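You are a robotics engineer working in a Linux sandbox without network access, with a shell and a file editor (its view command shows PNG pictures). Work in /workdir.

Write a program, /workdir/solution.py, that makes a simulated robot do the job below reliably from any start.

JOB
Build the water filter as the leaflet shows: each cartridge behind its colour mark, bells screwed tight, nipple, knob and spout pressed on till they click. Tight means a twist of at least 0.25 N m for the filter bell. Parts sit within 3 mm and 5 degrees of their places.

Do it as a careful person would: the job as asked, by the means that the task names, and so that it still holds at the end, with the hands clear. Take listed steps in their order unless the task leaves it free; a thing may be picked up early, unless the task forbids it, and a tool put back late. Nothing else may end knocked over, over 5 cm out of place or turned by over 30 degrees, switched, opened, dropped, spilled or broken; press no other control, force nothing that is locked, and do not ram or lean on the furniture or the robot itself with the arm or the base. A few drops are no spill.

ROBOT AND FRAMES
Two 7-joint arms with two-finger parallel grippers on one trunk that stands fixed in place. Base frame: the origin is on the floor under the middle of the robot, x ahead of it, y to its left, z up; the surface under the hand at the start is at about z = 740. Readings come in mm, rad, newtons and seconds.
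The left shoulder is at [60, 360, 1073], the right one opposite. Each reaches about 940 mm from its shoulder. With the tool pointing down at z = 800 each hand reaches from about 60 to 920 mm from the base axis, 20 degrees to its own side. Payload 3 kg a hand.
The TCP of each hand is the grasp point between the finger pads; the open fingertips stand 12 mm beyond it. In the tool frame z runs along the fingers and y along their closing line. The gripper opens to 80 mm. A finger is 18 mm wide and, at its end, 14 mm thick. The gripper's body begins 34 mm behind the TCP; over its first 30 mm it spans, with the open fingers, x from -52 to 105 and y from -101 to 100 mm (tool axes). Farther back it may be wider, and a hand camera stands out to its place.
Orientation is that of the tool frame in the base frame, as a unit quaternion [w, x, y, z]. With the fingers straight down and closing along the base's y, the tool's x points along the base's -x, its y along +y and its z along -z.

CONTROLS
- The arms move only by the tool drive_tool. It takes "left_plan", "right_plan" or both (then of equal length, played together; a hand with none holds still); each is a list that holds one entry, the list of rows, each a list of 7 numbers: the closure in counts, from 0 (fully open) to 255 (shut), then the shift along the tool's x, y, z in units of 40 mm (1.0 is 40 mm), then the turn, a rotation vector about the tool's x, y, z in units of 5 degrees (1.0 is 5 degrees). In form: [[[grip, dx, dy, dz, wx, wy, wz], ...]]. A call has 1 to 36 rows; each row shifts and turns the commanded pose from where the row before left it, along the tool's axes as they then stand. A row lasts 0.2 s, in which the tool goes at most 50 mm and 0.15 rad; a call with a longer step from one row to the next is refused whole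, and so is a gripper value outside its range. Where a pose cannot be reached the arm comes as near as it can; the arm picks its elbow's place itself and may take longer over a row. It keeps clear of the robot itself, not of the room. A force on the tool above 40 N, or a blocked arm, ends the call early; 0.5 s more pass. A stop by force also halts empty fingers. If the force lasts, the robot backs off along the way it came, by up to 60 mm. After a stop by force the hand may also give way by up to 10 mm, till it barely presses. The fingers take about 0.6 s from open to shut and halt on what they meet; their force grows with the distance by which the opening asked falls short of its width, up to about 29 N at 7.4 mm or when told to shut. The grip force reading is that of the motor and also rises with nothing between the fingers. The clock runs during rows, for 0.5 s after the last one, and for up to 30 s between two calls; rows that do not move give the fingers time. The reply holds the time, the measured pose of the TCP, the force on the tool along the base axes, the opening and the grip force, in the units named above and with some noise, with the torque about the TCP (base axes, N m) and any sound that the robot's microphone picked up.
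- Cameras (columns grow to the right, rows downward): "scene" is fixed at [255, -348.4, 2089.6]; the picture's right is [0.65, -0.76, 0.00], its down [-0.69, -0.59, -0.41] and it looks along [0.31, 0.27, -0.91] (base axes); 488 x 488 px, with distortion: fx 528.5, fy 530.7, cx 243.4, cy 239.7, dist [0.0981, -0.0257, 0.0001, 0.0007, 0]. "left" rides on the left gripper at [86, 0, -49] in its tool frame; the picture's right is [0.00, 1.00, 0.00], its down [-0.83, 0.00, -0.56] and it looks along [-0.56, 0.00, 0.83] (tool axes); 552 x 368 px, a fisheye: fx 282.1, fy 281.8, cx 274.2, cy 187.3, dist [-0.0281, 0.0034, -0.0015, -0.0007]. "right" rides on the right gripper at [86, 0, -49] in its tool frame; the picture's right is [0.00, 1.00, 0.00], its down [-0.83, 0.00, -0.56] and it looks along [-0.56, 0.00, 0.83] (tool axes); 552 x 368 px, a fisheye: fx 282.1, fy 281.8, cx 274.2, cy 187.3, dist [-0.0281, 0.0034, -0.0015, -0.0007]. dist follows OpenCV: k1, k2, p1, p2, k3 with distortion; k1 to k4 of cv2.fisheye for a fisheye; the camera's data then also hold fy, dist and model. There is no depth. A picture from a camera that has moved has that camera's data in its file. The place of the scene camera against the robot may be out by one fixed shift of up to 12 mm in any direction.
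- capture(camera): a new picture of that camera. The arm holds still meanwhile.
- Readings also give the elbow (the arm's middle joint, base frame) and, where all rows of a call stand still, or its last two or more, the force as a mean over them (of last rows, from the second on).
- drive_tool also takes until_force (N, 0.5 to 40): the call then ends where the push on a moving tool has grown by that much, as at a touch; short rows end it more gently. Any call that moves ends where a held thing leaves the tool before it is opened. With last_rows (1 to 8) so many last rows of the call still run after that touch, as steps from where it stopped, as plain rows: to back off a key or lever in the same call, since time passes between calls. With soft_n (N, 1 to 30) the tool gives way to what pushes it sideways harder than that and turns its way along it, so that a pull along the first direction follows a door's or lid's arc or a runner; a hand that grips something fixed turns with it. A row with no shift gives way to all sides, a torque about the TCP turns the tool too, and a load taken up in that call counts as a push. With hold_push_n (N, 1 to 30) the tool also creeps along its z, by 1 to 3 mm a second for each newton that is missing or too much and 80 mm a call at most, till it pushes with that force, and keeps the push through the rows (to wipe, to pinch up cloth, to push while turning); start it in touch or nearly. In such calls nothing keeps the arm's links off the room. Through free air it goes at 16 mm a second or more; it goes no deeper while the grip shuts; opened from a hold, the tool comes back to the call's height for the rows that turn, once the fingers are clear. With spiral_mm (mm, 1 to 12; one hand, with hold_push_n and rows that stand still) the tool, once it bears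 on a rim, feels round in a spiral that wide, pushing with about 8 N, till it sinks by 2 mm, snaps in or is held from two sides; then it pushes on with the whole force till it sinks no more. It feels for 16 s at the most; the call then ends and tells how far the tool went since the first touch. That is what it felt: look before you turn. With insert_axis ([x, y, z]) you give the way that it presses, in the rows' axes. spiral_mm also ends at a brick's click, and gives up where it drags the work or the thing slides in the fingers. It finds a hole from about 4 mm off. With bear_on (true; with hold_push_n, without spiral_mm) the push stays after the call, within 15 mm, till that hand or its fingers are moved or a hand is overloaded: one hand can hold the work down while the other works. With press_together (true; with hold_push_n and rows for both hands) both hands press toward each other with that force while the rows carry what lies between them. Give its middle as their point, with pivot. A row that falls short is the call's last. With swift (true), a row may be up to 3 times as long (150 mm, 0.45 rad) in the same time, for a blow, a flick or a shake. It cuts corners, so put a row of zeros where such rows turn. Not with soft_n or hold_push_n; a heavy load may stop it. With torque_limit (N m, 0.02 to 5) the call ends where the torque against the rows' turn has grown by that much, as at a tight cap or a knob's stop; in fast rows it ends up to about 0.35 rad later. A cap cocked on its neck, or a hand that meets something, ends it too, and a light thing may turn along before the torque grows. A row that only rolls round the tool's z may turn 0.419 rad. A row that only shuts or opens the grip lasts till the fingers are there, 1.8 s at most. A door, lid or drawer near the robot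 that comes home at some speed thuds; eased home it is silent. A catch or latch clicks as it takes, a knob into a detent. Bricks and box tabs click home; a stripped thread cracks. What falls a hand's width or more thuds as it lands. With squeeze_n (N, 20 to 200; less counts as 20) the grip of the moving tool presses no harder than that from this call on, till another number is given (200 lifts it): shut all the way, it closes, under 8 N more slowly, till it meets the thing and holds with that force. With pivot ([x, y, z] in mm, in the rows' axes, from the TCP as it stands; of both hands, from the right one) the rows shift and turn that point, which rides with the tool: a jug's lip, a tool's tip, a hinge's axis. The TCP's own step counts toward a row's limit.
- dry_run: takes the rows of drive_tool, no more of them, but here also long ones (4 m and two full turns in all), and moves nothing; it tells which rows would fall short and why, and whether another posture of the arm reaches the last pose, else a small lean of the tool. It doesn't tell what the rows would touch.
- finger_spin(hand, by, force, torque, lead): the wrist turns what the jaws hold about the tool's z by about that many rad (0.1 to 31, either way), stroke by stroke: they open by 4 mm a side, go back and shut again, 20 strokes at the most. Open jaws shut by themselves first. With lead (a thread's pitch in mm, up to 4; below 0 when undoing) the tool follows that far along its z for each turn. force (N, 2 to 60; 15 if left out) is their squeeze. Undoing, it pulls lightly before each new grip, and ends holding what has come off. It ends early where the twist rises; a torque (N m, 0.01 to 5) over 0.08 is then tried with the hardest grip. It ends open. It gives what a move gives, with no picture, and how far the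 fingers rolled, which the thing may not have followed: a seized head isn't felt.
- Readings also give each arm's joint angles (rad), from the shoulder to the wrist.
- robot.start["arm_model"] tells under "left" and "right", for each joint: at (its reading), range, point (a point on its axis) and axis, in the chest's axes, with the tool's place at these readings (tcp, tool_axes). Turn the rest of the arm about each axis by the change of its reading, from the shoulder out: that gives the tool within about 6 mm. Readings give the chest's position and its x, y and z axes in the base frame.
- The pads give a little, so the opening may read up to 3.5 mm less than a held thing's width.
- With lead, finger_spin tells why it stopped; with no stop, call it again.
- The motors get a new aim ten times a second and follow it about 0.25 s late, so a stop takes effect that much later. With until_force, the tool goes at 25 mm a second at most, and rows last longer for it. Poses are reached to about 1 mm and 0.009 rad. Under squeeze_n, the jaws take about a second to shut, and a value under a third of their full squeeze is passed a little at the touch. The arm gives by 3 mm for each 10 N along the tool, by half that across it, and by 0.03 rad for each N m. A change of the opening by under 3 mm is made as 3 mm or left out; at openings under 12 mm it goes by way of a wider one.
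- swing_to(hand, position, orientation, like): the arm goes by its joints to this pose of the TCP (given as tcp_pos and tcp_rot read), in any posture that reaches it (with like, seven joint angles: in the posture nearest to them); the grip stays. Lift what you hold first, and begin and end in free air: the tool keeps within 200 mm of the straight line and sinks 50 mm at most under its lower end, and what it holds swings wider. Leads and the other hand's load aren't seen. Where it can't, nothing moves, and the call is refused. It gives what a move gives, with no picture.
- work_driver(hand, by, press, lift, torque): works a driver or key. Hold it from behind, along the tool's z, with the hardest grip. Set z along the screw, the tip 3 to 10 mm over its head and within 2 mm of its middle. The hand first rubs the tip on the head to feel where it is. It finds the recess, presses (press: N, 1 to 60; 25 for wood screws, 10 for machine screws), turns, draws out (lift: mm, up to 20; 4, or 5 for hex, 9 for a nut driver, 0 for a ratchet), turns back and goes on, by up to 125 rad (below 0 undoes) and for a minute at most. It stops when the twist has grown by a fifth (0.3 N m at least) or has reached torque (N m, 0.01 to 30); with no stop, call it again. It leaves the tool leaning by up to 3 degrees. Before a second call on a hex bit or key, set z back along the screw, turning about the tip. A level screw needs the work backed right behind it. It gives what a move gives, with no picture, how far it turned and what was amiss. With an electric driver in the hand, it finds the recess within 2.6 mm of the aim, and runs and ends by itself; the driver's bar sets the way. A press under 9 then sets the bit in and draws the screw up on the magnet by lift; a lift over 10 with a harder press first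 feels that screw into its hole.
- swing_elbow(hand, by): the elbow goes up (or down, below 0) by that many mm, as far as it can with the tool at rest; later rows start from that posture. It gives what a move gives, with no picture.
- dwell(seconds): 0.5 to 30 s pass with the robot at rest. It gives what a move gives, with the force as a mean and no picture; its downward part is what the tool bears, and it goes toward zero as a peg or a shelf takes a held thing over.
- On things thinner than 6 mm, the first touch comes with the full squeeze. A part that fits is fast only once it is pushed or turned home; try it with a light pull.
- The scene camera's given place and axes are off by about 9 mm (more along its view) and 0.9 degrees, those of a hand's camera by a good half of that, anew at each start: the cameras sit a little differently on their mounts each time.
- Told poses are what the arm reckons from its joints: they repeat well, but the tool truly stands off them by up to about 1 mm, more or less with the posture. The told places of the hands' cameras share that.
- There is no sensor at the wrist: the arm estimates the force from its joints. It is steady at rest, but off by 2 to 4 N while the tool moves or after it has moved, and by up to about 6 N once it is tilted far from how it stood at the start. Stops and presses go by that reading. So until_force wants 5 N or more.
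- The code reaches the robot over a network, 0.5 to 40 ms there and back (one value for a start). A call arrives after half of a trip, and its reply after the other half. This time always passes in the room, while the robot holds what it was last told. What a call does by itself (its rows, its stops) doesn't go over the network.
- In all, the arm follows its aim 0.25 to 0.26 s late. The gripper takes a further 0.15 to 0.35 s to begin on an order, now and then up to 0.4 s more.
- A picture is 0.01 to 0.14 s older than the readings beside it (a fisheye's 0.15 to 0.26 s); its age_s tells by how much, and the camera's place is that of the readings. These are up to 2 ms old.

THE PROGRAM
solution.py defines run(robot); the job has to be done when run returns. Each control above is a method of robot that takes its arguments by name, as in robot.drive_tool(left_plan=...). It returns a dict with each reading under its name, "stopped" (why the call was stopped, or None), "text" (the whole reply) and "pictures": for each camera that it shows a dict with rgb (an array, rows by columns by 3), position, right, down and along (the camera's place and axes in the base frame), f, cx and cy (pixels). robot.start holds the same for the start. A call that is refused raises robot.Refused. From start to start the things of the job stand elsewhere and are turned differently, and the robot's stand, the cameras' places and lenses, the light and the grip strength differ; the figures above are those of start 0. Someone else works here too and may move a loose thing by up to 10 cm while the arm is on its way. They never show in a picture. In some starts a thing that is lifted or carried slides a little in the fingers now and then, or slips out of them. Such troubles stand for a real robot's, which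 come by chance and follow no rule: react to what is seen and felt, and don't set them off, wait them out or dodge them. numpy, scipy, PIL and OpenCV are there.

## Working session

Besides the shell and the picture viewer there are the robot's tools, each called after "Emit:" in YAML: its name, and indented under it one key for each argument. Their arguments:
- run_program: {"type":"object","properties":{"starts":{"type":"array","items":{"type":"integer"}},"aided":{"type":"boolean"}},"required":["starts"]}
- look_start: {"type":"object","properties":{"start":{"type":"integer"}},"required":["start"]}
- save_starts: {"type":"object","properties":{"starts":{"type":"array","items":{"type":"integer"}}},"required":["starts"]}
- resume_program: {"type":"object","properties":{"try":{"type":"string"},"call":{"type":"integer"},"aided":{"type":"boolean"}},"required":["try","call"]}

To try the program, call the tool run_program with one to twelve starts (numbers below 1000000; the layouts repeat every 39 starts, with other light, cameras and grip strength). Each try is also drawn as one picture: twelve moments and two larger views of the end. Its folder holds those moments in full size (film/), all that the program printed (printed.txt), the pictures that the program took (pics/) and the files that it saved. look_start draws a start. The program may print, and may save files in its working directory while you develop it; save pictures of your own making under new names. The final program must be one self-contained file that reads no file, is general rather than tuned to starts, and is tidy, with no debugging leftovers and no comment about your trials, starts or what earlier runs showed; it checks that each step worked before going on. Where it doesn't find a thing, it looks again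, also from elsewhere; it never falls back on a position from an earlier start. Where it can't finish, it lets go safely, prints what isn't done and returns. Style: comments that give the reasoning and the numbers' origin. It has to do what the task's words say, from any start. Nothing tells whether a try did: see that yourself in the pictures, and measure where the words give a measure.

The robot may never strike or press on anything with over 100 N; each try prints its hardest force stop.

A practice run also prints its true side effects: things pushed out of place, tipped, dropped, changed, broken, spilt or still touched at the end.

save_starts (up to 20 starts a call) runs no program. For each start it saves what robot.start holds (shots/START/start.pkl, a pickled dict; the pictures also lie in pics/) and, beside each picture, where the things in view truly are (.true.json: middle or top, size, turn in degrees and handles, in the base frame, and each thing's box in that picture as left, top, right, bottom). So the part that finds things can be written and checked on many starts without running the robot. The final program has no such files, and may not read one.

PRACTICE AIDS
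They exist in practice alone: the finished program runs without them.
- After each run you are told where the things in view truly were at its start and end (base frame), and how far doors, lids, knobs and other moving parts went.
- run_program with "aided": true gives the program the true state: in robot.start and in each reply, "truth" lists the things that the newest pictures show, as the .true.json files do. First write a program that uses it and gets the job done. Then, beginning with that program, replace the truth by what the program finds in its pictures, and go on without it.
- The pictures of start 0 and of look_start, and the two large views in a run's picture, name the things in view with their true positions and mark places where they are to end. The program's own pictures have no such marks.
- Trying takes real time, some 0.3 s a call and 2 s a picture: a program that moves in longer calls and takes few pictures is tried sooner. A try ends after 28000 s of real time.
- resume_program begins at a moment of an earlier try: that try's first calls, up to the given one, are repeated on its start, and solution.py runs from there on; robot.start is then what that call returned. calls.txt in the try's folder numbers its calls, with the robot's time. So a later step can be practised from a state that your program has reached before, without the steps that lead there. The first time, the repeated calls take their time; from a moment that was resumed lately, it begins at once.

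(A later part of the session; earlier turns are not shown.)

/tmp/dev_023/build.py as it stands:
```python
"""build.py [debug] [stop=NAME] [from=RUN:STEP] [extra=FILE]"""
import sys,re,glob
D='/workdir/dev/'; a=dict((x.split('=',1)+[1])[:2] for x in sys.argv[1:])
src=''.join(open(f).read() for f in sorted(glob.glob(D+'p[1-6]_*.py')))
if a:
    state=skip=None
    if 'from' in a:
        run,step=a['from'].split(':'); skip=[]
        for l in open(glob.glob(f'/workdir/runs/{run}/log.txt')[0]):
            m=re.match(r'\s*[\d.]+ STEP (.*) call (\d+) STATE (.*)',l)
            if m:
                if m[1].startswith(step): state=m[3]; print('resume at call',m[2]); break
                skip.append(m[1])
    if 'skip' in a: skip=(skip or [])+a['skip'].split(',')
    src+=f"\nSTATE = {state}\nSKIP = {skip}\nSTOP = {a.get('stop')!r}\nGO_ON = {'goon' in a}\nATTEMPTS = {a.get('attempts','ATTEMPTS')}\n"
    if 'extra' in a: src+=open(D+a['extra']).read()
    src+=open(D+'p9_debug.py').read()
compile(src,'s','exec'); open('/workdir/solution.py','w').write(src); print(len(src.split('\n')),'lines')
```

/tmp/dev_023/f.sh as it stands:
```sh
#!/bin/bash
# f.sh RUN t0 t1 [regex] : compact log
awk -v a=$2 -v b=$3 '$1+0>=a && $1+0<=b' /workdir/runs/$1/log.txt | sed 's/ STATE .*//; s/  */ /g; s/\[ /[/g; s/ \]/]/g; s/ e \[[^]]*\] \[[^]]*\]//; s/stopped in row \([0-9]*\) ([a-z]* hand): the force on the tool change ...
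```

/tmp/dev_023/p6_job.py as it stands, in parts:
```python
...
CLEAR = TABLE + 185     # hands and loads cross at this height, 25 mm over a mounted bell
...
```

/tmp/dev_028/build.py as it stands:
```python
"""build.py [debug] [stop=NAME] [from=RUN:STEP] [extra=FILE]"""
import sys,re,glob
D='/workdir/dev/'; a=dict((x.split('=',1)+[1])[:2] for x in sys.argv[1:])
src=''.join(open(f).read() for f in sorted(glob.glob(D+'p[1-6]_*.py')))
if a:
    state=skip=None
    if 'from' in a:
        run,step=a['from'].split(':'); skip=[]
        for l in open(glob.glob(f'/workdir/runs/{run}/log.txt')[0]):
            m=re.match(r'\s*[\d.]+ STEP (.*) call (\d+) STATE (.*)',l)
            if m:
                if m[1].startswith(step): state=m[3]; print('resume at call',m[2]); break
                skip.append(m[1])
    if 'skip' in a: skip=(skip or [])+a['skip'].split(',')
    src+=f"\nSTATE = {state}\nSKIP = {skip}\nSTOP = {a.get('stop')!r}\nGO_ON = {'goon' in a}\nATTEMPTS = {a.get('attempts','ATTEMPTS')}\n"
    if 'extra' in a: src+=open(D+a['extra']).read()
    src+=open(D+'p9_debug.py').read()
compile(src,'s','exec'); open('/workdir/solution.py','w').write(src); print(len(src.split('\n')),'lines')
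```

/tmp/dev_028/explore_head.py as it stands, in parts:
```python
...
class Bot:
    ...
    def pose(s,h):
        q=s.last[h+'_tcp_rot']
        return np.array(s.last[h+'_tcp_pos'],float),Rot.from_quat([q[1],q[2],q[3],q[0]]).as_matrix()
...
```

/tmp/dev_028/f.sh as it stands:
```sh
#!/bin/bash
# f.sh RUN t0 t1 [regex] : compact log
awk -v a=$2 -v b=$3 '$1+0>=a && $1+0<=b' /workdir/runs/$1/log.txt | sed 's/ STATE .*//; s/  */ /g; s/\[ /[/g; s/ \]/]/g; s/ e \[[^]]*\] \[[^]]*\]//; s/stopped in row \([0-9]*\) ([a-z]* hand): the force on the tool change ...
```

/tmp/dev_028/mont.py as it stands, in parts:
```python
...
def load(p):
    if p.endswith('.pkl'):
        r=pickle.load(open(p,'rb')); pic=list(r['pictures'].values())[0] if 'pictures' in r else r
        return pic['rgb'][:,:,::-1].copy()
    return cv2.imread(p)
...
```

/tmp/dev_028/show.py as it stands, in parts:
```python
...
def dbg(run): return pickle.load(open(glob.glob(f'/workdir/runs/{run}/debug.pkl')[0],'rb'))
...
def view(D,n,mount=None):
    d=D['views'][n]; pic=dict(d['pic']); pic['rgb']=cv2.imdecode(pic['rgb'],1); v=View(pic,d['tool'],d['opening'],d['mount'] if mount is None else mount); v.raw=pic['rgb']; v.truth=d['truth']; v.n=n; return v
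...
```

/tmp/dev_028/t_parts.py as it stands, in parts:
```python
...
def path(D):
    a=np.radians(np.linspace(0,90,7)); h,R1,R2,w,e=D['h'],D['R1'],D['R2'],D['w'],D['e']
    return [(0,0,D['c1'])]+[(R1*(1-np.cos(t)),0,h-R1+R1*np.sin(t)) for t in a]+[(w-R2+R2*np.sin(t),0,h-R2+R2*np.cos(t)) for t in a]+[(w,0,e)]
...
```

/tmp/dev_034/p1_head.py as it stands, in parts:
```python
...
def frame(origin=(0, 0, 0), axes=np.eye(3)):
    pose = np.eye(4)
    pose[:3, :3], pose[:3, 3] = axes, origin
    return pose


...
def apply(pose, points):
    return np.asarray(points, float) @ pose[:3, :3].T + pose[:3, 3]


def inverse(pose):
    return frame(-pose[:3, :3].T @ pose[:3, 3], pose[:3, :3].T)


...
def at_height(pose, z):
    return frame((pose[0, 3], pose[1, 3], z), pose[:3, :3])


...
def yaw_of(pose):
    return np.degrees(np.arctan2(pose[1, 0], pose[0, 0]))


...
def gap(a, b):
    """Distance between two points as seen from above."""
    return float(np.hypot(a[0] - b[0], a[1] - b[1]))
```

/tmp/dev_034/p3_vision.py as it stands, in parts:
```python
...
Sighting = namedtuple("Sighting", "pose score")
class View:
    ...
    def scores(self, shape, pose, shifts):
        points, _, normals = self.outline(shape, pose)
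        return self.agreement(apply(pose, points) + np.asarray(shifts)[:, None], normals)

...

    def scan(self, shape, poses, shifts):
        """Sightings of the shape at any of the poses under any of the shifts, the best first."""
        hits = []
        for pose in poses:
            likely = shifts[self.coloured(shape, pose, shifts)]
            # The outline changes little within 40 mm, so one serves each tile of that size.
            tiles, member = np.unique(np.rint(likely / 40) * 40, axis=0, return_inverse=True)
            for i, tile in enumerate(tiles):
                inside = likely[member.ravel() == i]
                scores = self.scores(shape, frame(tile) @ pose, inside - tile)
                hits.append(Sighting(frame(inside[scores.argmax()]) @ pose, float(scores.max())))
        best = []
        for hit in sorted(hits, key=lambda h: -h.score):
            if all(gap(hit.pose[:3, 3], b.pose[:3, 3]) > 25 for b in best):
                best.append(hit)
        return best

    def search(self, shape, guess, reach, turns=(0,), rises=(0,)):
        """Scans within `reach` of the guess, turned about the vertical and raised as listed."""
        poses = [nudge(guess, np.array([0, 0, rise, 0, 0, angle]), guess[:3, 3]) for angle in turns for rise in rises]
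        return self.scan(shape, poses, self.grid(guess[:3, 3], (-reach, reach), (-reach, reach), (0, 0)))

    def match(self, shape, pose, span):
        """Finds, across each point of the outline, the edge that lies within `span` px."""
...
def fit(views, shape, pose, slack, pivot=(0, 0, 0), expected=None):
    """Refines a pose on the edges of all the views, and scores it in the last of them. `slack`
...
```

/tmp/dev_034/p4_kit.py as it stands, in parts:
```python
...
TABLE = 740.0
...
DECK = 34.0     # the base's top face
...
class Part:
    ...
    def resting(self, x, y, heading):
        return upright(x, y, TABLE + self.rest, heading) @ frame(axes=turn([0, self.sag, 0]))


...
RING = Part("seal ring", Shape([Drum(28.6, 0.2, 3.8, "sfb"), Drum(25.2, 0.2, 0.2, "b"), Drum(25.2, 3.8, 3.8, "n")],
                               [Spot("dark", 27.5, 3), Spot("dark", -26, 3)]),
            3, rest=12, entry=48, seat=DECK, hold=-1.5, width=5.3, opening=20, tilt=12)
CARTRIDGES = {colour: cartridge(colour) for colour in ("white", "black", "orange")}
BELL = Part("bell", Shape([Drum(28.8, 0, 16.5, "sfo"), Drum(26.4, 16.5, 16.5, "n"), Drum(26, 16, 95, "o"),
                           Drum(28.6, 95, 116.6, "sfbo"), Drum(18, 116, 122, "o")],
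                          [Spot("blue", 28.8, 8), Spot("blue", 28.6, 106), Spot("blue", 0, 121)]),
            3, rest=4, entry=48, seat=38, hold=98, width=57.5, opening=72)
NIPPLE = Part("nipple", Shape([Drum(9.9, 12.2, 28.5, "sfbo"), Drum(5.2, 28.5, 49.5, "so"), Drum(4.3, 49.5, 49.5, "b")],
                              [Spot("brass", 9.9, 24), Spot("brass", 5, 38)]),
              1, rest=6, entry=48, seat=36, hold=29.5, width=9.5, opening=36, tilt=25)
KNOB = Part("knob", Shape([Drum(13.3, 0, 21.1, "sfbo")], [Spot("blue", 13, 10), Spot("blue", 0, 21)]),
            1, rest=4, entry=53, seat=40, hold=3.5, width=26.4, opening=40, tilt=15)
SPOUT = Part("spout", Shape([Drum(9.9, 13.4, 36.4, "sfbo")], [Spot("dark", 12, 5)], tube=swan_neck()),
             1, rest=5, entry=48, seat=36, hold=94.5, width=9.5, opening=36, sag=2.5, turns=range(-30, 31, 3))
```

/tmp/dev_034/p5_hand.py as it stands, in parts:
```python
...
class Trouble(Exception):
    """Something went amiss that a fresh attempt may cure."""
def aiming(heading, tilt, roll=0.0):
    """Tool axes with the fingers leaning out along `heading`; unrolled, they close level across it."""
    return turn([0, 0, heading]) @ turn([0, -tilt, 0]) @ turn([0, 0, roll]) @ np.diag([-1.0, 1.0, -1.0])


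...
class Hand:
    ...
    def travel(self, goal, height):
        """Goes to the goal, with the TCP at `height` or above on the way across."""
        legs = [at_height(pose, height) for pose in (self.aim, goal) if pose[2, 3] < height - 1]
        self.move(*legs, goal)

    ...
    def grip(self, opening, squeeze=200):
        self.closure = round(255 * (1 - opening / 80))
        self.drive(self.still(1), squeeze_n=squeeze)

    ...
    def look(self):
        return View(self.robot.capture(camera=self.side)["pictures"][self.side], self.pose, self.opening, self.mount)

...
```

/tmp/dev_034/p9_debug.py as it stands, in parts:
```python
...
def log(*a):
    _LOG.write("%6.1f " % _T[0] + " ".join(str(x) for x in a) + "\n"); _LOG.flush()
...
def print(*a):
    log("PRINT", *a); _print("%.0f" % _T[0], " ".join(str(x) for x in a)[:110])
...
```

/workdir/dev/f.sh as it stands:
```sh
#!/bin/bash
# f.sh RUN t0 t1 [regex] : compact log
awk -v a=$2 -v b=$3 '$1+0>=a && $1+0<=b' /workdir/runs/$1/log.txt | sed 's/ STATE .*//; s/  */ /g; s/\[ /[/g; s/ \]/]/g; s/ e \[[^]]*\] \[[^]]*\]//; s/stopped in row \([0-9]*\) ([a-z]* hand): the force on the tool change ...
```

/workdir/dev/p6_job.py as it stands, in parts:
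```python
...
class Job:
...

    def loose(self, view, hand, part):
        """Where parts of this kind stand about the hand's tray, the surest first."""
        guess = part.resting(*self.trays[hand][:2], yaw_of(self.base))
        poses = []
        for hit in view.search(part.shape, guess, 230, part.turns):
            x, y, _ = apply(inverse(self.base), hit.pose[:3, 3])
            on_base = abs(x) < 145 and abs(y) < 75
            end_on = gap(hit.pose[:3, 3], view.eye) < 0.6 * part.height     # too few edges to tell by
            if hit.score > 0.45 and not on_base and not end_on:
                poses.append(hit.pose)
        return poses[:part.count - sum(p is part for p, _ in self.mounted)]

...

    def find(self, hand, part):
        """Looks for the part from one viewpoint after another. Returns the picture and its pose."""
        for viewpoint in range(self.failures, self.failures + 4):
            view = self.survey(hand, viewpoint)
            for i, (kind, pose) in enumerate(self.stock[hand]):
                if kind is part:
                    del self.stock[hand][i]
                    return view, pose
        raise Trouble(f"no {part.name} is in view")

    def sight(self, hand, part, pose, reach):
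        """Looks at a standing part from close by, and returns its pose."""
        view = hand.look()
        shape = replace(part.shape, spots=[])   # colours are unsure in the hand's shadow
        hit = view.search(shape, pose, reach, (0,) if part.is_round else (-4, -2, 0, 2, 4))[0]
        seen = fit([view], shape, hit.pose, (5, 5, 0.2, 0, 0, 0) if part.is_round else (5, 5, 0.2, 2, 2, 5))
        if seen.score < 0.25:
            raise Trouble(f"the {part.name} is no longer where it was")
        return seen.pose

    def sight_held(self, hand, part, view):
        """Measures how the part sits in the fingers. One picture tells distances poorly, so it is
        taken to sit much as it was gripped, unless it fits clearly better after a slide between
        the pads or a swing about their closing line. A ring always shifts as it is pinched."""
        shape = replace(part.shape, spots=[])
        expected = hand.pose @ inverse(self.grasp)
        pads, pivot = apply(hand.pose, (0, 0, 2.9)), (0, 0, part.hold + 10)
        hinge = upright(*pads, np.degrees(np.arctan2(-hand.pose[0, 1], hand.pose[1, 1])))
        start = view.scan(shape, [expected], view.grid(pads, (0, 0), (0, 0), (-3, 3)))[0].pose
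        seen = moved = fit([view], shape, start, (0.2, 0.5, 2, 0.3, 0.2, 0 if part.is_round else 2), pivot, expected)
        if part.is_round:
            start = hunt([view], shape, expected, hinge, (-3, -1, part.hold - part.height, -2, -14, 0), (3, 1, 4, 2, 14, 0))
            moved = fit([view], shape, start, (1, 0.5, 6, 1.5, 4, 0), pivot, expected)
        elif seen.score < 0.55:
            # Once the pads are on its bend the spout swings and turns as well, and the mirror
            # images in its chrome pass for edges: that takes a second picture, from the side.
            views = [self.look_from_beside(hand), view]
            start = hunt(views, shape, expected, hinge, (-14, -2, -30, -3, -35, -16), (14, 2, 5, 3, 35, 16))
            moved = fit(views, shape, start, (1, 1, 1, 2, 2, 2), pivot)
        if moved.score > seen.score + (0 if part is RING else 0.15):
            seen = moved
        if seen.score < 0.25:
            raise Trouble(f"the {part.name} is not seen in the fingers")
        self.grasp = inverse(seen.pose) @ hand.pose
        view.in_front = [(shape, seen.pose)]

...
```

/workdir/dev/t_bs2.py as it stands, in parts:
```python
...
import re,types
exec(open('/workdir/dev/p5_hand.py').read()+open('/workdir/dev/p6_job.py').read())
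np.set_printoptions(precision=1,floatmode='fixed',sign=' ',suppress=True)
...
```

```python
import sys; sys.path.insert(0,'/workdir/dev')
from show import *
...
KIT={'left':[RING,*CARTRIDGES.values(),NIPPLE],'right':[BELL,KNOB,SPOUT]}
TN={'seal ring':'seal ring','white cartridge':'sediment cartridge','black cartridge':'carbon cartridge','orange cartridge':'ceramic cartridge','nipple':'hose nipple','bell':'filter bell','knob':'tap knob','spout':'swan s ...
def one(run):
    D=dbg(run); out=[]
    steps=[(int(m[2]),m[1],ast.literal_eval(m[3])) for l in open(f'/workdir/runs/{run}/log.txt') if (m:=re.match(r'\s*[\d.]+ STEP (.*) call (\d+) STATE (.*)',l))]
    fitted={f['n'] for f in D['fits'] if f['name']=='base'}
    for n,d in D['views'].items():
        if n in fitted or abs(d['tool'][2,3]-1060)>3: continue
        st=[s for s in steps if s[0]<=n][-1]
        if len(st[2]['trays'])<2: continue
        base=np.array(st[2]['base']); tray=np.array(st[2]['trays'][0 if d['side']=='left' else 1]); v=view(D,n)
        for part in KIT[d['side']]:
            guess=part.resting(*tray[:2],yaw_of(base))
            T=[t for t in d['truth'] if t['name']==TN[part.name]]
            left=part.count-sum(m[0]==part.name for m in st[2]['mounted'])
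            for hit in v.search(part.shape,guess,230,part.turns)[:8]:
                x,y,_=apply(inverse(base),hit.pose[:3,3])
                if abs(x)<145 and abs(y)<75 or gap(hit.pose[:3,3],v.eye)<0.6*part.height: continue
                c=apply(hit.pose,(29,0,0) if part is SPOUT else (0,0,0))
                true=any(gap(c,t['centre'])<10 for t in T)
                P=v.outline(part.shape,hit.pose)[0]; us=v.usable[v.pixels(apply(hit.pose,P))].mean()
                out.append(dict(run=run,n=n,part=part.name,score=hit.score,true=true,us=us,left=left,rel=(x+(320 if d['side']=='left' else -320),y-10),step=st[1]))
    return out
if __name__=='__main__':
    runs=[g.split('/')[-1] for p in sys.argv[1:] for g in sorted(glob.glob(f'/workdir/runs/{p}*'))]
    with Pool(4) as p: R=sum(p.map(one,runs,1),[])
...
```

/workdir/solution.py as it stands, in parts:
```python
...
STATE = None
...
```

```bash
cd /workdir && cat > dev/t_two.py <<'E'
import sys; sys.path.insert(0,'/workdir/dev')
from show import *
import re, ast
from multiprocessing import Pool
from t_ghost import KIT,TN
def one(run):
    D=dbg(run); out=[]
    st=[(int(m[2]),ast.literal_eval(m[3])) for l in open(f'/workdir/runs/{run}/log.txt') if (m:=re.match(r'\s*[\d.]+ STEP (views) call (\d+) STATE (.*)',l))][0]
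    base=np.array(st[1]['base'])
    for k,side in enumerate(('left','right')):
        V=[view(D,n) for n,d in D['views'].items() if n>st[0] and d['side']==side]; tray=np.array(st[1]['trays'][k])
        truth=sum((v.truth for v in V),[])
        for part in KIT[side]:
            guess=part.resting(*tray[:2],yaw_of(base)); T=[t for t in truth if t['name']==TN[part.name]]
            for i,v in enumerate(V):
                for hit in v.search(part.shape,guess,230,part.turns)[:12]:
                    x,y,_=apply(inverse(base),hit.pose[:3,3])
                    if hit.score<.25 or abs(x)<145 and abs(y)<75: continue
                    c=apply(hit.pose,(29,0,0) if part is SPOUT else (0,0,0))
                    bare=replace(part.shape,spots=[])
                    out.append(dict(run=run,n=v.n,i=i,part=part.name,score=hit.score,d=min(gap(c,t['centre']) for t in T),end_on=gap(hit.pose[:3,3],v.eye)<0.6*part.height,
                        other=[w.search(bare,hit.pose,4)[0].score for w in V],otherc=[(w.search(part.shape,hit.pose,4) or [Sighting(0,0)])[0].score for w in V],pose=hit.pose,rel=(x+(320 if side=='left' else -320),y-10)))
    return out
if __name__=='__main__':
    runs=[g.split('/')[-1] for p in sys.argv[1:] for g in sorted(glob.glob(f'/workdir/runs/{p}*'))]
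    with Pool(2) as p: R=sum(p.map(one,runs,1),[])
    pickle.dump(R,open('/tmp/two.pkl','wb'))
E
time python3 dev/t_two.py 035
cat > /tmp/g2.py <<'E'
import pickle,numpy as np
np.set_printoptions(suppress=True,precision=2,linewidth=200)
R=pickle.load(open('/tmp/two.pkl','rb'))
for p in sorted({r['part'] for r in R}):
    print(p)
    for i in range(5):
        t=[r for r in R if r['part']==p and r['i']==i and r['d']<8]; f=[r for r in R if r['part']==p and r['i']==i and r['d']>=8 and not r['end_on']]
        if not t: print('  vp',i,'no true'); continue
        s='  vp%d n%2d endon %d true %.2f false %.2f |'%(i,len(t),sum(r['end_on'] for r in t),min(r['score'] for r in t),max([r['score'] for r in f]+[0]))
        for j in range(5):
            if j!=i: s+=' +%d: %.2f/%.2f (%.2f/%.2f)'%(j,min((r['score']+r['other'][j])/2 for r in t),max([(r['score']+r['other'][j])/2 for r in f]+[0]),min(min(r['score'],r['other'][j]) for r in t),max([min(r['score'],r['other'][j]) for r in f]+[0]))
        print(s)
E
python3 /tmp/g2.py
```

```text
bell
  vp0 n30 endon 0 true 0.79 false 0.27 | +1: 0.77/0.23 (0.68/0.19) +2: 0.78/0.13 (0.75/0.00) +3: 0.77/0.28 (0.76/0.27) +4: 0.71/0.24 (0.57/0.22)
  vp1 n29 endon 0 true 0.77 false 0.57 | +0: 0.79/0.35 (0.77/0.18) +2: 0.78/0.27 (0.74/0.08) +3: 0.78/0.28 (0.76/0.05) +4: 0.71/0.35 (0.64/0.21)
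  vp2 n30 endon 0 true 0.73 false 0.48 | +0: 0.77/0.31 (0.73/0.25) +1: 0.76/0.34 (0.69/0.23) +3: 0.77/0.30 (0.73/0.26) +4: 0.71/0.28 (0.57/0.24)
  vp3 n30 endon 0 true 0.76 false 0.00 | +0: 0.77/0.00 (0.76/0.00) +1: 0.76/0.00 (0.68/0.00) +2: 0.78/0.00 (0.75/0.00) +4: 0.71/0.00 (0.57/0.00)
  vp4 n26 endon 0 true 0.56 false 0.35 | +0: 0.67/0.38 (0.56/0.35) +1: 0.62/0.46 (0.56/0.35) +2: 0.68/0.46 (0.56/0.35) +3: 0.70/0.40 (0.56/0.35)
black cartridge
  vp0 n10 endon 0 true 0.89 false 0.46 | +1: 0.91/0.58 (0.89/0.46) +2: 0.91/0.34 (0.89/0.21) +3: 0.89/0.48 (0.89/0.46) +4: 0.89/0.48 (0.89/0.46)
  vp1 n10 endon 0 true 0.90 false 0.66 | +0: 0.90/0.48 (0.89/0.41) +2: 0.90/0.31 (0.89/0.23) +3: 0.92/0.51 (0.89/0.43) +4: 0.90/0.46 (0.86/0.38)
  vp2 n10 endon 0 true 0.89 false 0.45 | +0: 0.90/0.36 (0.89/0.32) +1: 0.90/0.32 (0.89/0.22) +3: 0.91/0.43 (0.89/0.35) +4: 0.90/0.44 (0.88/0.42)
  vp3 n10 endon 0 true 0.88 false 0.62 | +0: 0.90/0.42 (0.88/0.40) +1: 0.91/0.53 (0.88/0.41) +2: 0.90/0.35 (0.88/0.22) +4: 0.89/0.36 (0.88/0.35)
  vp4 n10 endon 0 true 0.89 false 0.49 | +0: 0.89/0.48 (0.89/0.46) +1: 0.91/0.54 (0.89/0.48) +2: 0.89/0.41 (0.88/0.34) +3: 0.86/0.48 (0.82/0.47)
knob
  vp0 n10 endon 0 true 0.72 false 0.41 | +1: 0.75/0.35 (0.72/0.35) +2: 0.71/0.44 (0.69/0.39) +3: 0.73/0.37 (0.72/0.36) +4: 0.72/0.38 (0.71/0.38)
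  vp1 n10 endon 0 true 0.77 false 0.65 | +0: 0.77/0.40 (0.74/0.39) +2: 0.74/0.37 (0.69/0.36) +3: 0.77/0.42 (0.74/0.39) +4: 0.75/0.40 (0.72/0.37)
  vp2 n10 endon 0 true 0.72 false 0.69 | +0: 0.72/0.45 (0.72/0.40) +1: 0.76/0.40 (0.72/0.40) +3: 0.73/0.42 (0.72/0.37) +4: 0.72/0.44 (0.72/0.40)
  vp3 n10 endon 0 true 0.71 false 0.44 | +0: 0.74/0.33 (0.71/0.33) +1: 0.76/0.31 (0.71/0.31) +2: 0.72/0.40 (0.69/0.40) +4: 0.74/0.31 (0.71/0.29)
  vp4 n10 endon 0 true 0.73 false 0.46 | +0: 0.74/0.40 (0.73/0.39) +1: 0.75/0.40 (0.73/0.39) +2: 0.72/0.43 (0.70/0.38) +3: 0.74/0.39 (0.73/0.37)
nipple
  vp0 n 9 endon 0 true 0.65 false 0.57 | +1: 0.71/0.55 (0.65/0.52) +2: 0.70/0.59 (0.65/0.57) +3: 0.56/0.51 (0.48/0.51) +4: 0.71/0.57 (0.65/0.57)
  vp1 n10 endon 0 true 0.72 false 0.48 | +0: 0.65/0.48 (0.55/0.47) +2: 0.74/0.43 (0.71/0.41) +3: 0.63/0.44 (0.49/0.42) +4: 0.73/0.44 (0.72/0.41)
  vp2 n10 endon 0 true 0.69 false 0.45 | +0: 0.62/0.46 (0.49/0.44) +1: 0.74/0.42 (0.69/0.40) +3: 0.59/0.45 (0.49/0.43) +4: 0.72/0.42 (0.69/0.41)
  vp3 n10 endon 0 true 0.43 false 0.50 | +0: 0.54/0.50 (0.43/0.50) +1: 0.60/0.43 (0.43/0.41) +2: 0.59/0.45 (0.43/0.41) +4: 0.58/0.42 (0.43/0.40)
  vp4 n10 endon 0 true 0.73 false 0.50 | +0: 0.64/0.46 (0.54/0.44) +1: 0.72/0.42 (0.71/0.40) +2: 0.73/0.42 (0.70/0.41) +3: 0.61/0.45 (0.48/0.44)
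orange cartridge
  vp0 n10 endon 0 true 0.85 false 0.43 | +1: 0.85/0.41 (0.84/0.38) +2: 0.84/0.55 (0.83/0.43) +3: 0.85/0.41 (0.85/0.40) +4: 0.84/0.45 (0.82/0.43)
  vp1 n10 endon 0 true 0.85 false 0.46 | +0: 0.85/0.40 (0.84/0.34) +2: 0.84/0.31 (0.83/0.19) +3: 0.85/0.35 (0.85/0.27) +4: 0.84/0.45 (0.82/0.44)
  vp2 n10 endon 0 true 0.82 false 0.64 | +0: 0.83/0.51 (0.82/0.39) +1: 0.84/0.37 (0.82/0.22) +3: 0.83/0.51 (0.82/0.39) +4: 0.81/0.53 (0.80/0.41)
  vp3 n10 endon 0 true 0.85 false 0.37 | +0: 0.85/0.40 (0.85/0.37) +1: 0.85/0.35 (0.84/0.33) +2: 0.84/0.51 (0.82/0.37) +4: 0.84/0.42 (0.82/0.37)
  vp4 n10 endon 0 true 0.83 false 0.44 | +0: 0.82/0.49 (0.81/0.41) +1: 0.84/0.43 (0.83/0.43) +2: 0.82/0.55 (0.80/0.44) +3: 0.83/0.42 (0.83/0.39)
seal ring
  vp0 n30 endon 0 true 0.68 false 0.51 | +1: 0.75/0.37 (0.68/0.35) +2: 0.75/0.33 (0.68/0.28) +3: 0.74/0.37 (0.68/0.33) +4: 0.74/0.39 (0.68/0.38)
  vp1 n30 endon 0 true 0.76 false 0.63 | +0: 0.75/0.37 (0.70/0.28) +2: 0.76/0.44 (0.69/0.32) +3: 0.78/0.42 (0.76/0.34) +4: 0.76/0.35 (0.75/0.31)
  vp2 n30 endon 0 true 0.71 false 0.66 | +0: 0.74/0.35 (0.69/0.27) +1: 0.77/0.36 (0.71/0.28) +3: 0.77/0.36 (0.71/0.27) +4: 0.76/0.41 (0.71/0.36)
  vp3 n30 endon 0 true 0.76 false 0.60 | +0: 0.74/0.37 (0.69/0.35) +1: 0.77/0.36 (0.75/0.34) +2: 0.79/0.33 (0.72/0.27) +4: 0.77/0.38 (0.76/0.35)
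  vp4 n30 endon 0 true 0.74 false 0.48 | +0: 0.74/0.32 (0.68/0.29) +1: 0.77/0.32 (0.74/0.29) +2: 0.74/0.34 (0.69/0.32) +3: 0.77/0.35 (0.74/0.30)
spout
  vp0 n10 endon 0 true 0.65 false 0.47 | +1: 0.60/0.33 (0.53/0.31) +2: 0.69/0.36 (0.65/0.34) +3: 0.65/0.36 (0.60/0.35) +4: 0.66/0.36 (0.62/0.35)
  vp1 n10 endon 0 true 0.54 false 0.40 | +0: 0.53/0.33 (0.51/0.33) +2: 0.52/0.29 (0.50/0.26) +3: 0.57/0.33 (0.54/0.32) +4: 0.59/0.34 (0.54/0.33)
  vp2 n10 endon 0 true 0.69 false 0.42 | +0: 0.70/0.36 (0.67/0.34) +1: 0.62/0.32 (0.54/0.29) +3: 0.65/0.33 (0.57/0.33) +4: 0.67/0.35 (0.64/0.33)
  vp3 n10 endon 9 true 0.56 false 0.64 | +0: 0.47/0.38 (0.38/0.35) +1: 0.44/0.31 (0.31/0.30) +2: 0.41/0.36 (0.27/0.32) +4: 0.41/0.37 (0.27/0.33)
  vp4 n10 endon 0 true 0.64 false 0.40 | +0: 0.66/0.37 (0.64/0.36) +1: 0.59/0.34 (0.53/0.30) +2: 0.67/0.36 (0.64/0.32) +3: 0.62/0.36 (0.60/0.33)
white cartridge
  vp0 n10 endon 0 true 0.58 false 0.59 | +1: 0.54/0.40 (0.50/0.34) +2: 0.49/0.49 (0.39/0.42) +3: 0.53/0.49 (0.47/0.41) +4: 0.57/0.52 (0.54/0.50)
  vp1 n10 endon 0 true 0.50 false 0.58 | +0: 0.54/0.39 (0.50/0.34) +2: 0.45/0.38 (0.39/0.35) +3: 0.52/0.42 (0.46/0.36) +4: 0.53/0.43 (0.50/0.40)
  vp2 n10 endon 0 true 0.38 false 0.42 | +0: 0.49/0.48 (0.38/0.38) +1: 0.45/0.37 (0.38/0.32) +3: 0.47/0.41 (0.38/0.41) +4: 0.46/0.36 (0.38/0.33)
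  vp3 n10 endon 0 true 0.47 false 0.71 | +0: 0.53/0.49 (0.47/0.39) +1: 0.51/0.45 (0.47/0.34) +2: 0.47/0.43 (0.39/0.39) +4: 0.51/0.41 (0.47/0.39)
  vp4 n10 endon 0 true 0.54 false 0.40 | +0: 0.56/0.41 (0.54/0.33) +1: 0.53/0.34 (0.52/0.32) +2: 0.45/0.36 (0.36/0.35) +3: 0.51/0.41 (0.46/0.37)
real	2m36.901s
user	5m9.168s
sys	0m0.668s
```

```bash
cd /workdir && cat > /tmp/s2.py <<'E'
import sys; sys.path.insert(0,'/workdir/dev')
from show import *
P={'ring':RING,'cartridge':CARTRIDGES['white'],'bell':BELL,'nipple':NIPPLE,'knob':KNOB,'spout':SPOUT}
rng=np.random.default_rng(1); S={}; low=[]
for run in [g.split('/')[-1] for p in ('034','028','027') for g in sorted(glob.glob(f'/workdir/runs/{p}*'))]:
    D=dbg(run)
    for f in D['fits']:
        if f['name']!='ring' or f['expected'] is not None: continue
        d=D['views'][f['n']]
        if f['pose'][2,3]>760 or d['tool'][2,3]>1040: continue
        v=view(D,f['n']); shape=replace(RING.shape,spots=[]); low.append((round(f['score'],2),run,f['n']))
        for dist in (6,12,25,44):
            a=rng.uniform(0,6.28); pose=frame((dist*np.cos(a),dist*np.sin(a),0))@f['pose']
            hit=v.search(shape,pose,2)[0]; S.setdefault(dist,[]).append(fit([v],shape,hit.pose,(5,5,.2,0,0,0)).score)
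for k,s in S.items(): print(k,np.percentile(s,[10,50,75,90,100]))
print(sorted(low)[:6])
E
python3 /tmp/s2.py
```

```text
6 [0.29 0.34 0.37 0.4  0.53]
12 [0.15 0.22 0.28 0.33 0.39]
25 [-0.04  0.02  0.06  0.11  0.17]
44 [-0.05  0.06  0.1   0.15  0.33]
[(0.29, '034_start1060', 88), (0.35, '028_start1046', 93), (0.38, '028_start1047', 96), (0.39, '027_start1037', 92), (0.39, '028_start1043', 88), (0.39, '034_start1061', 88)]
```

```bash
cd /workdir && python3 dev/show.py 034_start1060 85-88 028_start1046 93 028_start1047 96 sc=1 cols=2; W=200 dev/f.sh 034_start1060 140 175 | head -20
```

```text
 142.3 #79 l [734.1 31.8 790.1] hd64 tl0 F [-1.89, 0.56, 5.22] o 51.5 g 0.2 
 143.9 #80 l [734.3 31.4 888.] hd64 tl0 F [-0.95, 0.04, 0.11] o 51.3 g 0.2 
 145.2 #81 l [734.3 31.5 912.6] hd64 tl0 F [-0.47, 0.37, -0.8] o 51.3 g 0.1 
 148.9 #82 l [734.4 31.4 939.6] hd-26 tl0 F [0.34, 0.17, 0.2] o 51.3 g 0.0 
 148.9 fit base v83 sc 0.91 [710.05 31.51 740.09] lean [0. -0.] yaw -89.9 vs exp [-0.27 -0.05 0.09] [-0. -0. 0.11] | err [0.05 1.51 0.09] tilt 0 yaw -90.0
 148.9 fit ring v83 sc 0.89 [733.59 31.7 774.47] lean [-0.41 0.65] yaw -179.9 vs exp [0.45 -0.15 0.47] [0.65 0.41 -0.] | err [0.58 1.72 0.47] tilt 0 yaw -122.0
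 148.9 STEP seal ring 1 call 83
 152.0 #84 l [609.5 351.1 1060.2] hd-0 tl0 F [-0.2, -0.83, 0.42] o 51.3 g 0.1 
 152.0 fit ring v85 sc 0.81 [625.4 268.49 751.99] lean [0. -0.] yaw -89.9 vs exp [-0.94 0.38 -0.01] [-0. 0. -0.] | err [-0.6 0.49 -0.01] tilt 0 yaw -102.0
 153.7 #86 l [609.7 350.8 1060.1] hd-0 tl0 F [0.34, -0.28, 0.48] o 20.4 g 0.0 
 156.0 #87 l [630.2 294.8 844.2] hd-11 tl12 F [0.99, -0.72, -0.46] o 20.4 g 0.1 
 156.0 fit ring v88 sc 0.29 [627.71 268.9 752.02] lean [0. -0.] yaw -10.9 vs exp [1.01 -0.06 0.03] [0. 0. 0.] | err [1.71 0.9 0.02] tilt 0 yaw -102.0
 157.1 #89 l [629.8 295.5 829.1] hd-11 tl12 F [0.09, -0.27, -1.16] o 20.4 g 0.0 
 160.8 #90 l [629. 294. 764.5] hd-10 tl12 F [0.01, -1.08, -0.34] o 20.4 g 0.0 
 163.1 #91 l [629. 293.9 764.4] hd-10 tl12 F [-0.15, -1.07, -0.46] o 5.2 g 19.7 
 165.0 #92 l [628.3 293.2 789.9] hd-10 tl12 F [-0.43, -1.28, -1.33] o 5.2 g 19.7 
 167.8 #93 l [712.5 148.5 938.1] hd-9 tl12 F [-0.19, 0.22, 0.58] o 5.2 g 20.0 
 167.8 fit ring v94 sc 0.51 [709.47 121.95 927.46] lean [-0.35 -0.17] yaw -9.5 vs exp [0.04 0.02 1.75] [0.24 0.01 0.] | err [-0.54 -1.06 0.46] tilt 1 yaw -100.0
 167.8 fit ring v94 sc 0.83 [712.52 122.71 926.32] lean [-0.27 2.06] yaw -9.5 vs exp [2.92 1.27 0.59] [-1.97 -0.28 -0.] | err [2.51 -0.22 -0.68] tilt 1 yaw -100.0
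 167.8 fit base v94 sc 0.75 [709.9 31.32 740.07] lean [0. -0.] yaw -90.1 vs exp [0.19 1.09 0.07] [-0. -0. -0.19] | err [-0.1 1.32 0.07] tilt 0 yaw -90.0
```

View /workdir/v/a.png

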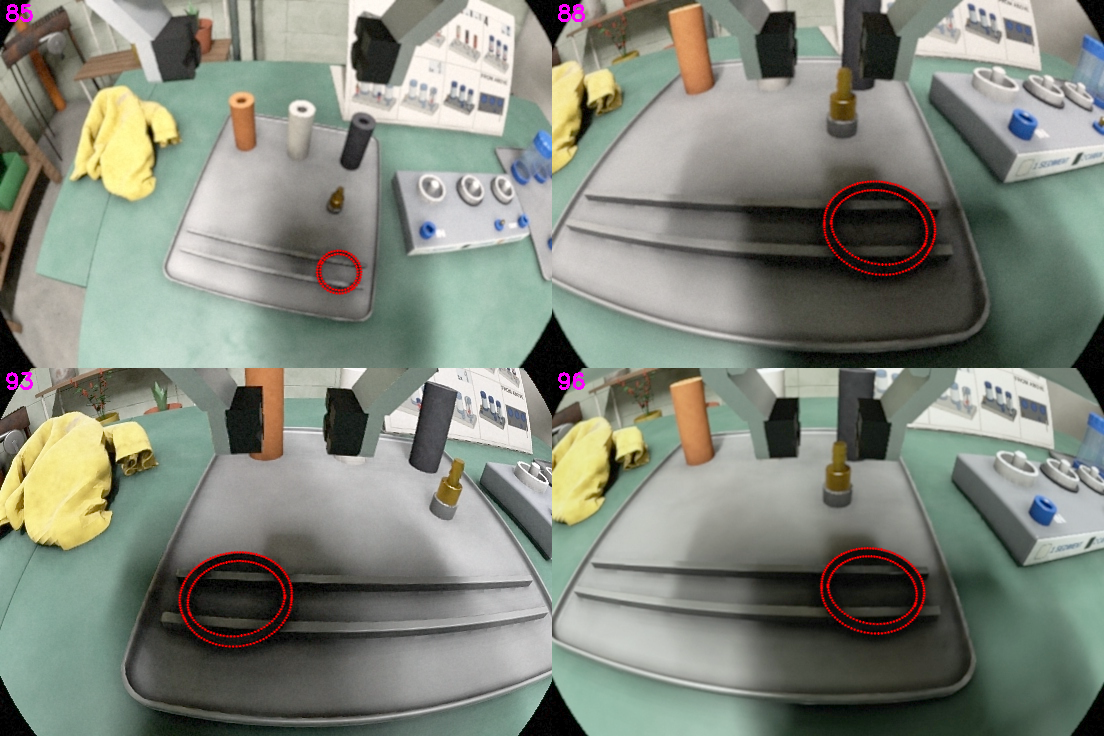

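```bash
cd /workdir && cat > /tmp/s3.py <<'E'
import sys; sys.path.insert(0,'/workdir/dev')
from show import *
for run in [g.split('/')[-1] for p in ('02[0-9]','03[0-3]') for g in sorted(glob.glob(f'/workdir/runs/{p}*'))]:
    try: D=dbg(run)
    except Exception: continue
    o=[]
    for f in D['fits']:
        if f['name'] in('base','ring') or f.get('expected') is not None: continue
        v=D['views'][f['n']]
        if f['pose'][2,3]>860 or v['tool'][2,3]>1040: continue
        if f['pose'][2,3]>765 or f['score']<.55: o.append((f['name'],f['n'],round(f['pose'][2,3]),round(f['score'],2)))
    if o: print(run,o[:8])
E
python3 /tmp/s3.py; ls dev; sed -n 1,40p dev/x_off.py
```

```text
020_start1 [('nipple', 31, 746, 0.54)]
023_start46 [('knob', 315, 744, 0.05)]
027_start1038 [('knob', 302, 744, -0.06), ('spout', 342, 801, 0.6)]
028_start1042 [('spout', 334, 798, 0.61)]
029_start1041 [('spout', 265, 802, 0.6)]
029_start1044 [('spout', 268, 802, 0.65)]
029_start1052 [('spout', 319, 802, 0.66)]
031_start1044 [('spout', 99, 799, 0.67)]
032_start1046 [('bell', 121, 794, 0.44), ('bell', 124, 794, 0.3)]
033_start1043 [('knob', 52, 744, 0.27)]
build.py
cal.pkl
crop.py
explore_head.py
f.sh
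fitbase.py
fitbase2.py
fitlib.py
fitspout.py
geo.py
lay.py
lg.sh
mont.py
old_p6_v1.txt
p0.pkl
p1_head.py
p2_shapes.py
p3_vision.py
p4_kit.py
p5_hand.py
p6_job.py
p9_debug.py
ps.pkl
rect.py
ringstat.py
rs.py
show.py
t_base.py
t_base2.py
t_bs.py
t_bs2.py
t_col.py
t_f2.py
t_f3.py
t_f4.py
t_find.py
t_ghost.py
t_h3.py
t_held.py
t_held2.py
t_hunt.py
t_hunt2.py
t_marks.py
t_moved.py
t_parts.py
t_pick.py
t_prof.py
t_rail.py
t_ring.py
t_ring2.py
t_ring3.py
t_room.py
t_seat.py
t_sl.py
t_slide.py
t_sv.py
t_two.py
tools.py
x_drop.py
x_knob.py
x_off.py
x_seat.py
x_slid.py
x_txt.py
x_views.py
xh.py

_press = Job.press_on
def press_on(self, hand, part, at):
    _b = self.bring
    def bring(*a):
        _b(*a)
        ang = self.robot.start["left_tcp_pos"][0] * 7 + len(part.name)
        log("OFFSET", 2.8 * np.cos(ang), 2.8 * np.sin(ang))
        hand.move(frame((2.8 * np.cos(ang), 2.8 * np.sin(ang), 0)) @ hand.aim)
    self.bring = bring
    try: _press(self, hand, part, at)
    finally: del self.bring
Job.press_on = press_on
```

```bash
cd /workdir && python3 - <<'E'
p='dev/p3_vision.py'; s=open(p).read()
def rep(old,new):
    global s
    assert s.count(old)==1,old
    s=s.replace(old,new)
rep('''    def scan(self, shape, poses, shifts):
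        """Sightings of the shape at any of the poses under any of the shifts, the best first."""
''','''    def scan(self, shape, poses, shifts, also=()):
        """Sightings of the shape at any of the poses under any of the shifts, the best first.
        The score is the mean of this view and of those in `also`."""
''')
rep('''                scores = self.scores(shape, frame(tile) @ pose, inside - tile)
''','''                scores = np.mean([view.scores(shape, frame(tile) @ pose, inside - tile) for view in (self, *also)], 0)
''')
rep('''turns=(0,), rises=(0,)):''','''turns=(0,), rises=(0,), also=()):''')
rep('''(-reach, reach), (0, 0)))''','''(-reach, reach), (0, 0)), also)''')
open(p,'w').write(s)
E
cat > dev/t_joint.py <<'E'
import sys; sys.path.insert(0,'/workdir/dev')
from show import *
import re, ast
from multiprocessing import Pool
from t_ghost import KIT,TN
PAIRS=[(0,1),(1,0),(1,2),(2,0),(2,3),(3,0),(2,4),(4,0),(3,1)]
def one(run):
    D=dbg(run); out=[]
    st=[(int(m[2]),ast.literal_eval(m[3])) for l in open(f'/workdir/runs/{run}/log.txt') if (m:=re.match(r'\s*[\d.]+ STEP (views) call (\d+) STATE (.*)',l))][0]
    base=np.array(st[1]['base'])
    for k,side in enumerate(('left','right')):
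        V=[view(D,n) for n,d in D['views'].items() if n>st[0] and d['side']==side]; tray=np.array(st[1]['trays'][k])
        truth=sum((v.truth for v in V),[])
        for part in KIT[side]:
            guess=part.resting(*tray[:2],yaw_of(base)); T=[t for t in truth if t['name']==TN[part.name]]
            for i,j in PAIRS:
                t0=time.time(); H=V[i].search(part.shape,guess,230,part.turns,also=[V[j]])[:12]; t0=time.time()-t0
                for hit in H:
                    x,y,_=apply(inverse(base),hit.pose[:3,3])
                    if abs(x)<145 and abs(y)<75: continue
                    c=apply(hit.pose,(29,0,0) if part is SPOUT else (0,0,0))
                    out.append(dict(run=run,pair=(i,j),part=part.name,score=hit.score,d=min(gap(c,t['centre']) for t in T),t=t0))
    return out
if __name__=='__main__':
    runs=[g.split('/')[-1] for p in sys.argv[1:] for g in sorted(glob.glob(f'/workdir/runs/{p}*'))]
    with Pool(2) as p: R=sum(p.map(one,runs,1),[])
    for p in sorted({r['part'] for r in R}):
        print(p,'%.1fs'%np.mean([r['t'] for r in R if r['part']==p]))
        s=''
        for pr in PAIRS:
            t=[r for r in R if r['part']==p and r['pair']==pr and r['d']<8]; f=[r['score'] for r in R if r['part']==p and r['pair']==pr and r['d']>=8]
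            s+=' %d%d n%d %.2f/%.2f d%.1f|'%(*pr,len(t),min([r['score'] for r in t]+[1]),max(f+[0]),max([r['d'] for r in t]+[0]))
        print(s)
E
time python3 dev/t_joint.py 035
```

```text
bell 0.1s
 01 n30 0.75/0.22 d3.9| 10 n30 0.26/0.35 d5.4| 12 n29 0.77/0.27 d4.6| 20 n30 0.77/0.32 d4.6| 23 n30 0.76/0.28 d4.6| 30 n30 0.78/0.19 d3.7| 24 n30 0.70/0.29 d4.6| 40 n26 0.63/0.29 d5.4| 31 n30 0.74/0.14 d3.7|
black cartridge 0.1s
 01 n10 0.91/0.47 d4.1| 10 n10 0.90/0.46 d4.0| 12 n10 0.89/0.25 d3.2| 20 n10 0.90/0.31 d4.1| 23 n10 0.89/0.36 d2.9| 30 n10 0.88/0.43 d2.8| 24 n10 0.89/0.32 d4.1| 40 n10 0.89/0.47 d5.6| 31 n10 0.90/0.50 d2.8|
knob 0.1s
 01 n10 0.76/0.33 d3.0| 10 n10 0.75/0.38 d3.3| 12 n10 0.74/0.35 d3.6| 20 n10 0.72/0.44 d3.1| 23 n10 0.73/0.39 d2.4| 30 n10 0.66/0.33 d3.2| 24 n10 0.71/0.40 d3.4| 40 n10 0.73/0.37 d3.2| 31 n10 0.68/0.36 d3.2|
nipple 0.0s
 01 n10 0.59/0.45 d2.8| 10 n10 0.61/0.45 d4.6| 12 n10 0.73/0.41 d2.9| 20 n10 0.62/0.46 d2.3| 23 n10 0.56/0.44 d2.7| 30 n10 0.52/0.50 d3.6| 24 n10 0.72/0.42 d2.7| 40 n10 0.60/0.45 d2.8| 31 n10 0.61/0.43 d2.9|
orange cartridge 0.0s
 01 n10 0.85/0.37 d4.2| 10 n10 0.84/0.38 d3.6| 12 n10 0.83/0.27 d3.6| 20 n10 0.82/0.51 d5.0| 23 n10 0.83/0.51 d3.2| 30 n10 0.85/0.39 d3.1| 24 n10 0.80/0.51 d5.0| 40 n10 0.81/0.48 d4.3| 31 n10 0.84/0.31 d3.1|
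seal ring 0.1s
 01 n30 0.74/0.36 d3.6| 10 n30 0.74/0.35 d3.3| 12 n30 0.75/0.44 d3.3| 20 n30 0.74/0.35 d3.5| 23 n30 0.77/0.35 d2.8| 30 n30 0.74/0.37 d2.7| 24 n30 0.74/0.41 d3.6| 40 n30 0.74/0.35 d3.1| 31 n30 0.77/0.36 d2.9|
spout 9.8s
 01 n10 0.59/0.33 d5.5| 10 n10 0.60/0.32 d5.3| 12 n10 0.61/0.30 d5.3| 20 n10 0.68/0.35 d5.6| 23 n10 0.63/0.32 d4.7| 30 n10 0.53/0.37 d4.7| 24 n10 0.65/0.35 d5.8| 40 n10 0.64/0.37 d5.2| 31 n10 0.52/0.33 d4.7|
white cartridge 0.3s
 01 n10 0.54/0.38 d4.7| 10 n10 0.54/0.40 d5.2| 12 n10 0.44/0.37 d3.8| 20 n10 0.47/0.47 d3.7| 23 n10 0.46/0.39 d2.9| 30 n10 0.52/0.49 d3.3| 24 n10 0.43/0.35 d3.7| 40 n10 0.56/0.40 d4.3| 31 n10 0.51/0.43 d2.4|
real	8m1.571s
user	15m48.157s
sys	0m0.669s
```

```bash
cd /workdir && python3 - <<'E'
p='dev/p6_job.py'; s=open(p).read()
def rep(old,new):
    global s
    assert s.count(old)==1,old
    s=s.replace(old,new)
a=s.index('    def loose(self'); b=s.index('    def find(self')
s=s[:a]+'''    def loose(self, views, hand, part):
        """Where parts of this kind stand about the hand's tray, the surest first."""
        guess = part.resting(*self.trays[hand][:2], yaw_of(self.base))
        poses = []
        for hit in views[-1].search(part.shape, guess, 230, part.turns, also=views[:-1]):
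            x, y, _ = apply(inverse(self.base), hit.pose[:3, 3])
            on_base = abs(x) < 145 and abs(y) < 75
            if hit.score > 0.4 and not on_base:
                poses.append(hit.pose)
        return poses[:part.count - sum(p is part for p, _ in self.mounted)]

    def survey(self, hand, viewpoint):
        """Notes what stands about the hand's tray. Stray edges, such as the leaflet's, may pass for
        a part in one picture, but hardly at the same place in two. Returns the later picture."""
        hand.grip(80)
        views = []
        for back, aside in np.roll([(110, 0), (180, 80), (150, -80), (40, 0)], -viewpoint, axis=0)[[1, 0]]:
            hand.travel(at_height(frame(self.trays[hand] + (-back, aside, 0), aiming(0, 0)), 1060), CLEAR + 15)
            views.append(hand.look())
        self.stock[hand] = [(part, pose) for part in self.kit[hand] for pose in self.loose(views, hand, part)]
        return views[-1]

'''+s[b:]
rep('''    def sight(self, hand, part, pose, reach):
        """Looks at a standing part from close by, and returns its pose."""
''','''    def sight(self, hand, part, pose, reach):
        """Looks at a standing part from close by, and returns its pose. Stray edges score up to
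        0.4, but a black ring in the hand's shadow or a part askew on the base may score less."""
        least = 0.18 if part is RING or pose[2, 3] > TABLE + DECK - 5 else 0.45
''')
rep('''        if seen.score < 0.25:
            raise Trouble(f"the {part.name} is no longer where it was")''','''        if seen.score < least:
            raise Trouble(f"the {part.name} is not where it was seen")''')
open(p,'w').write(s)
E
python3 dev/build.py debug && cp dev/p*.py /tmp/dev_034/
```

```text
1193 lines
```

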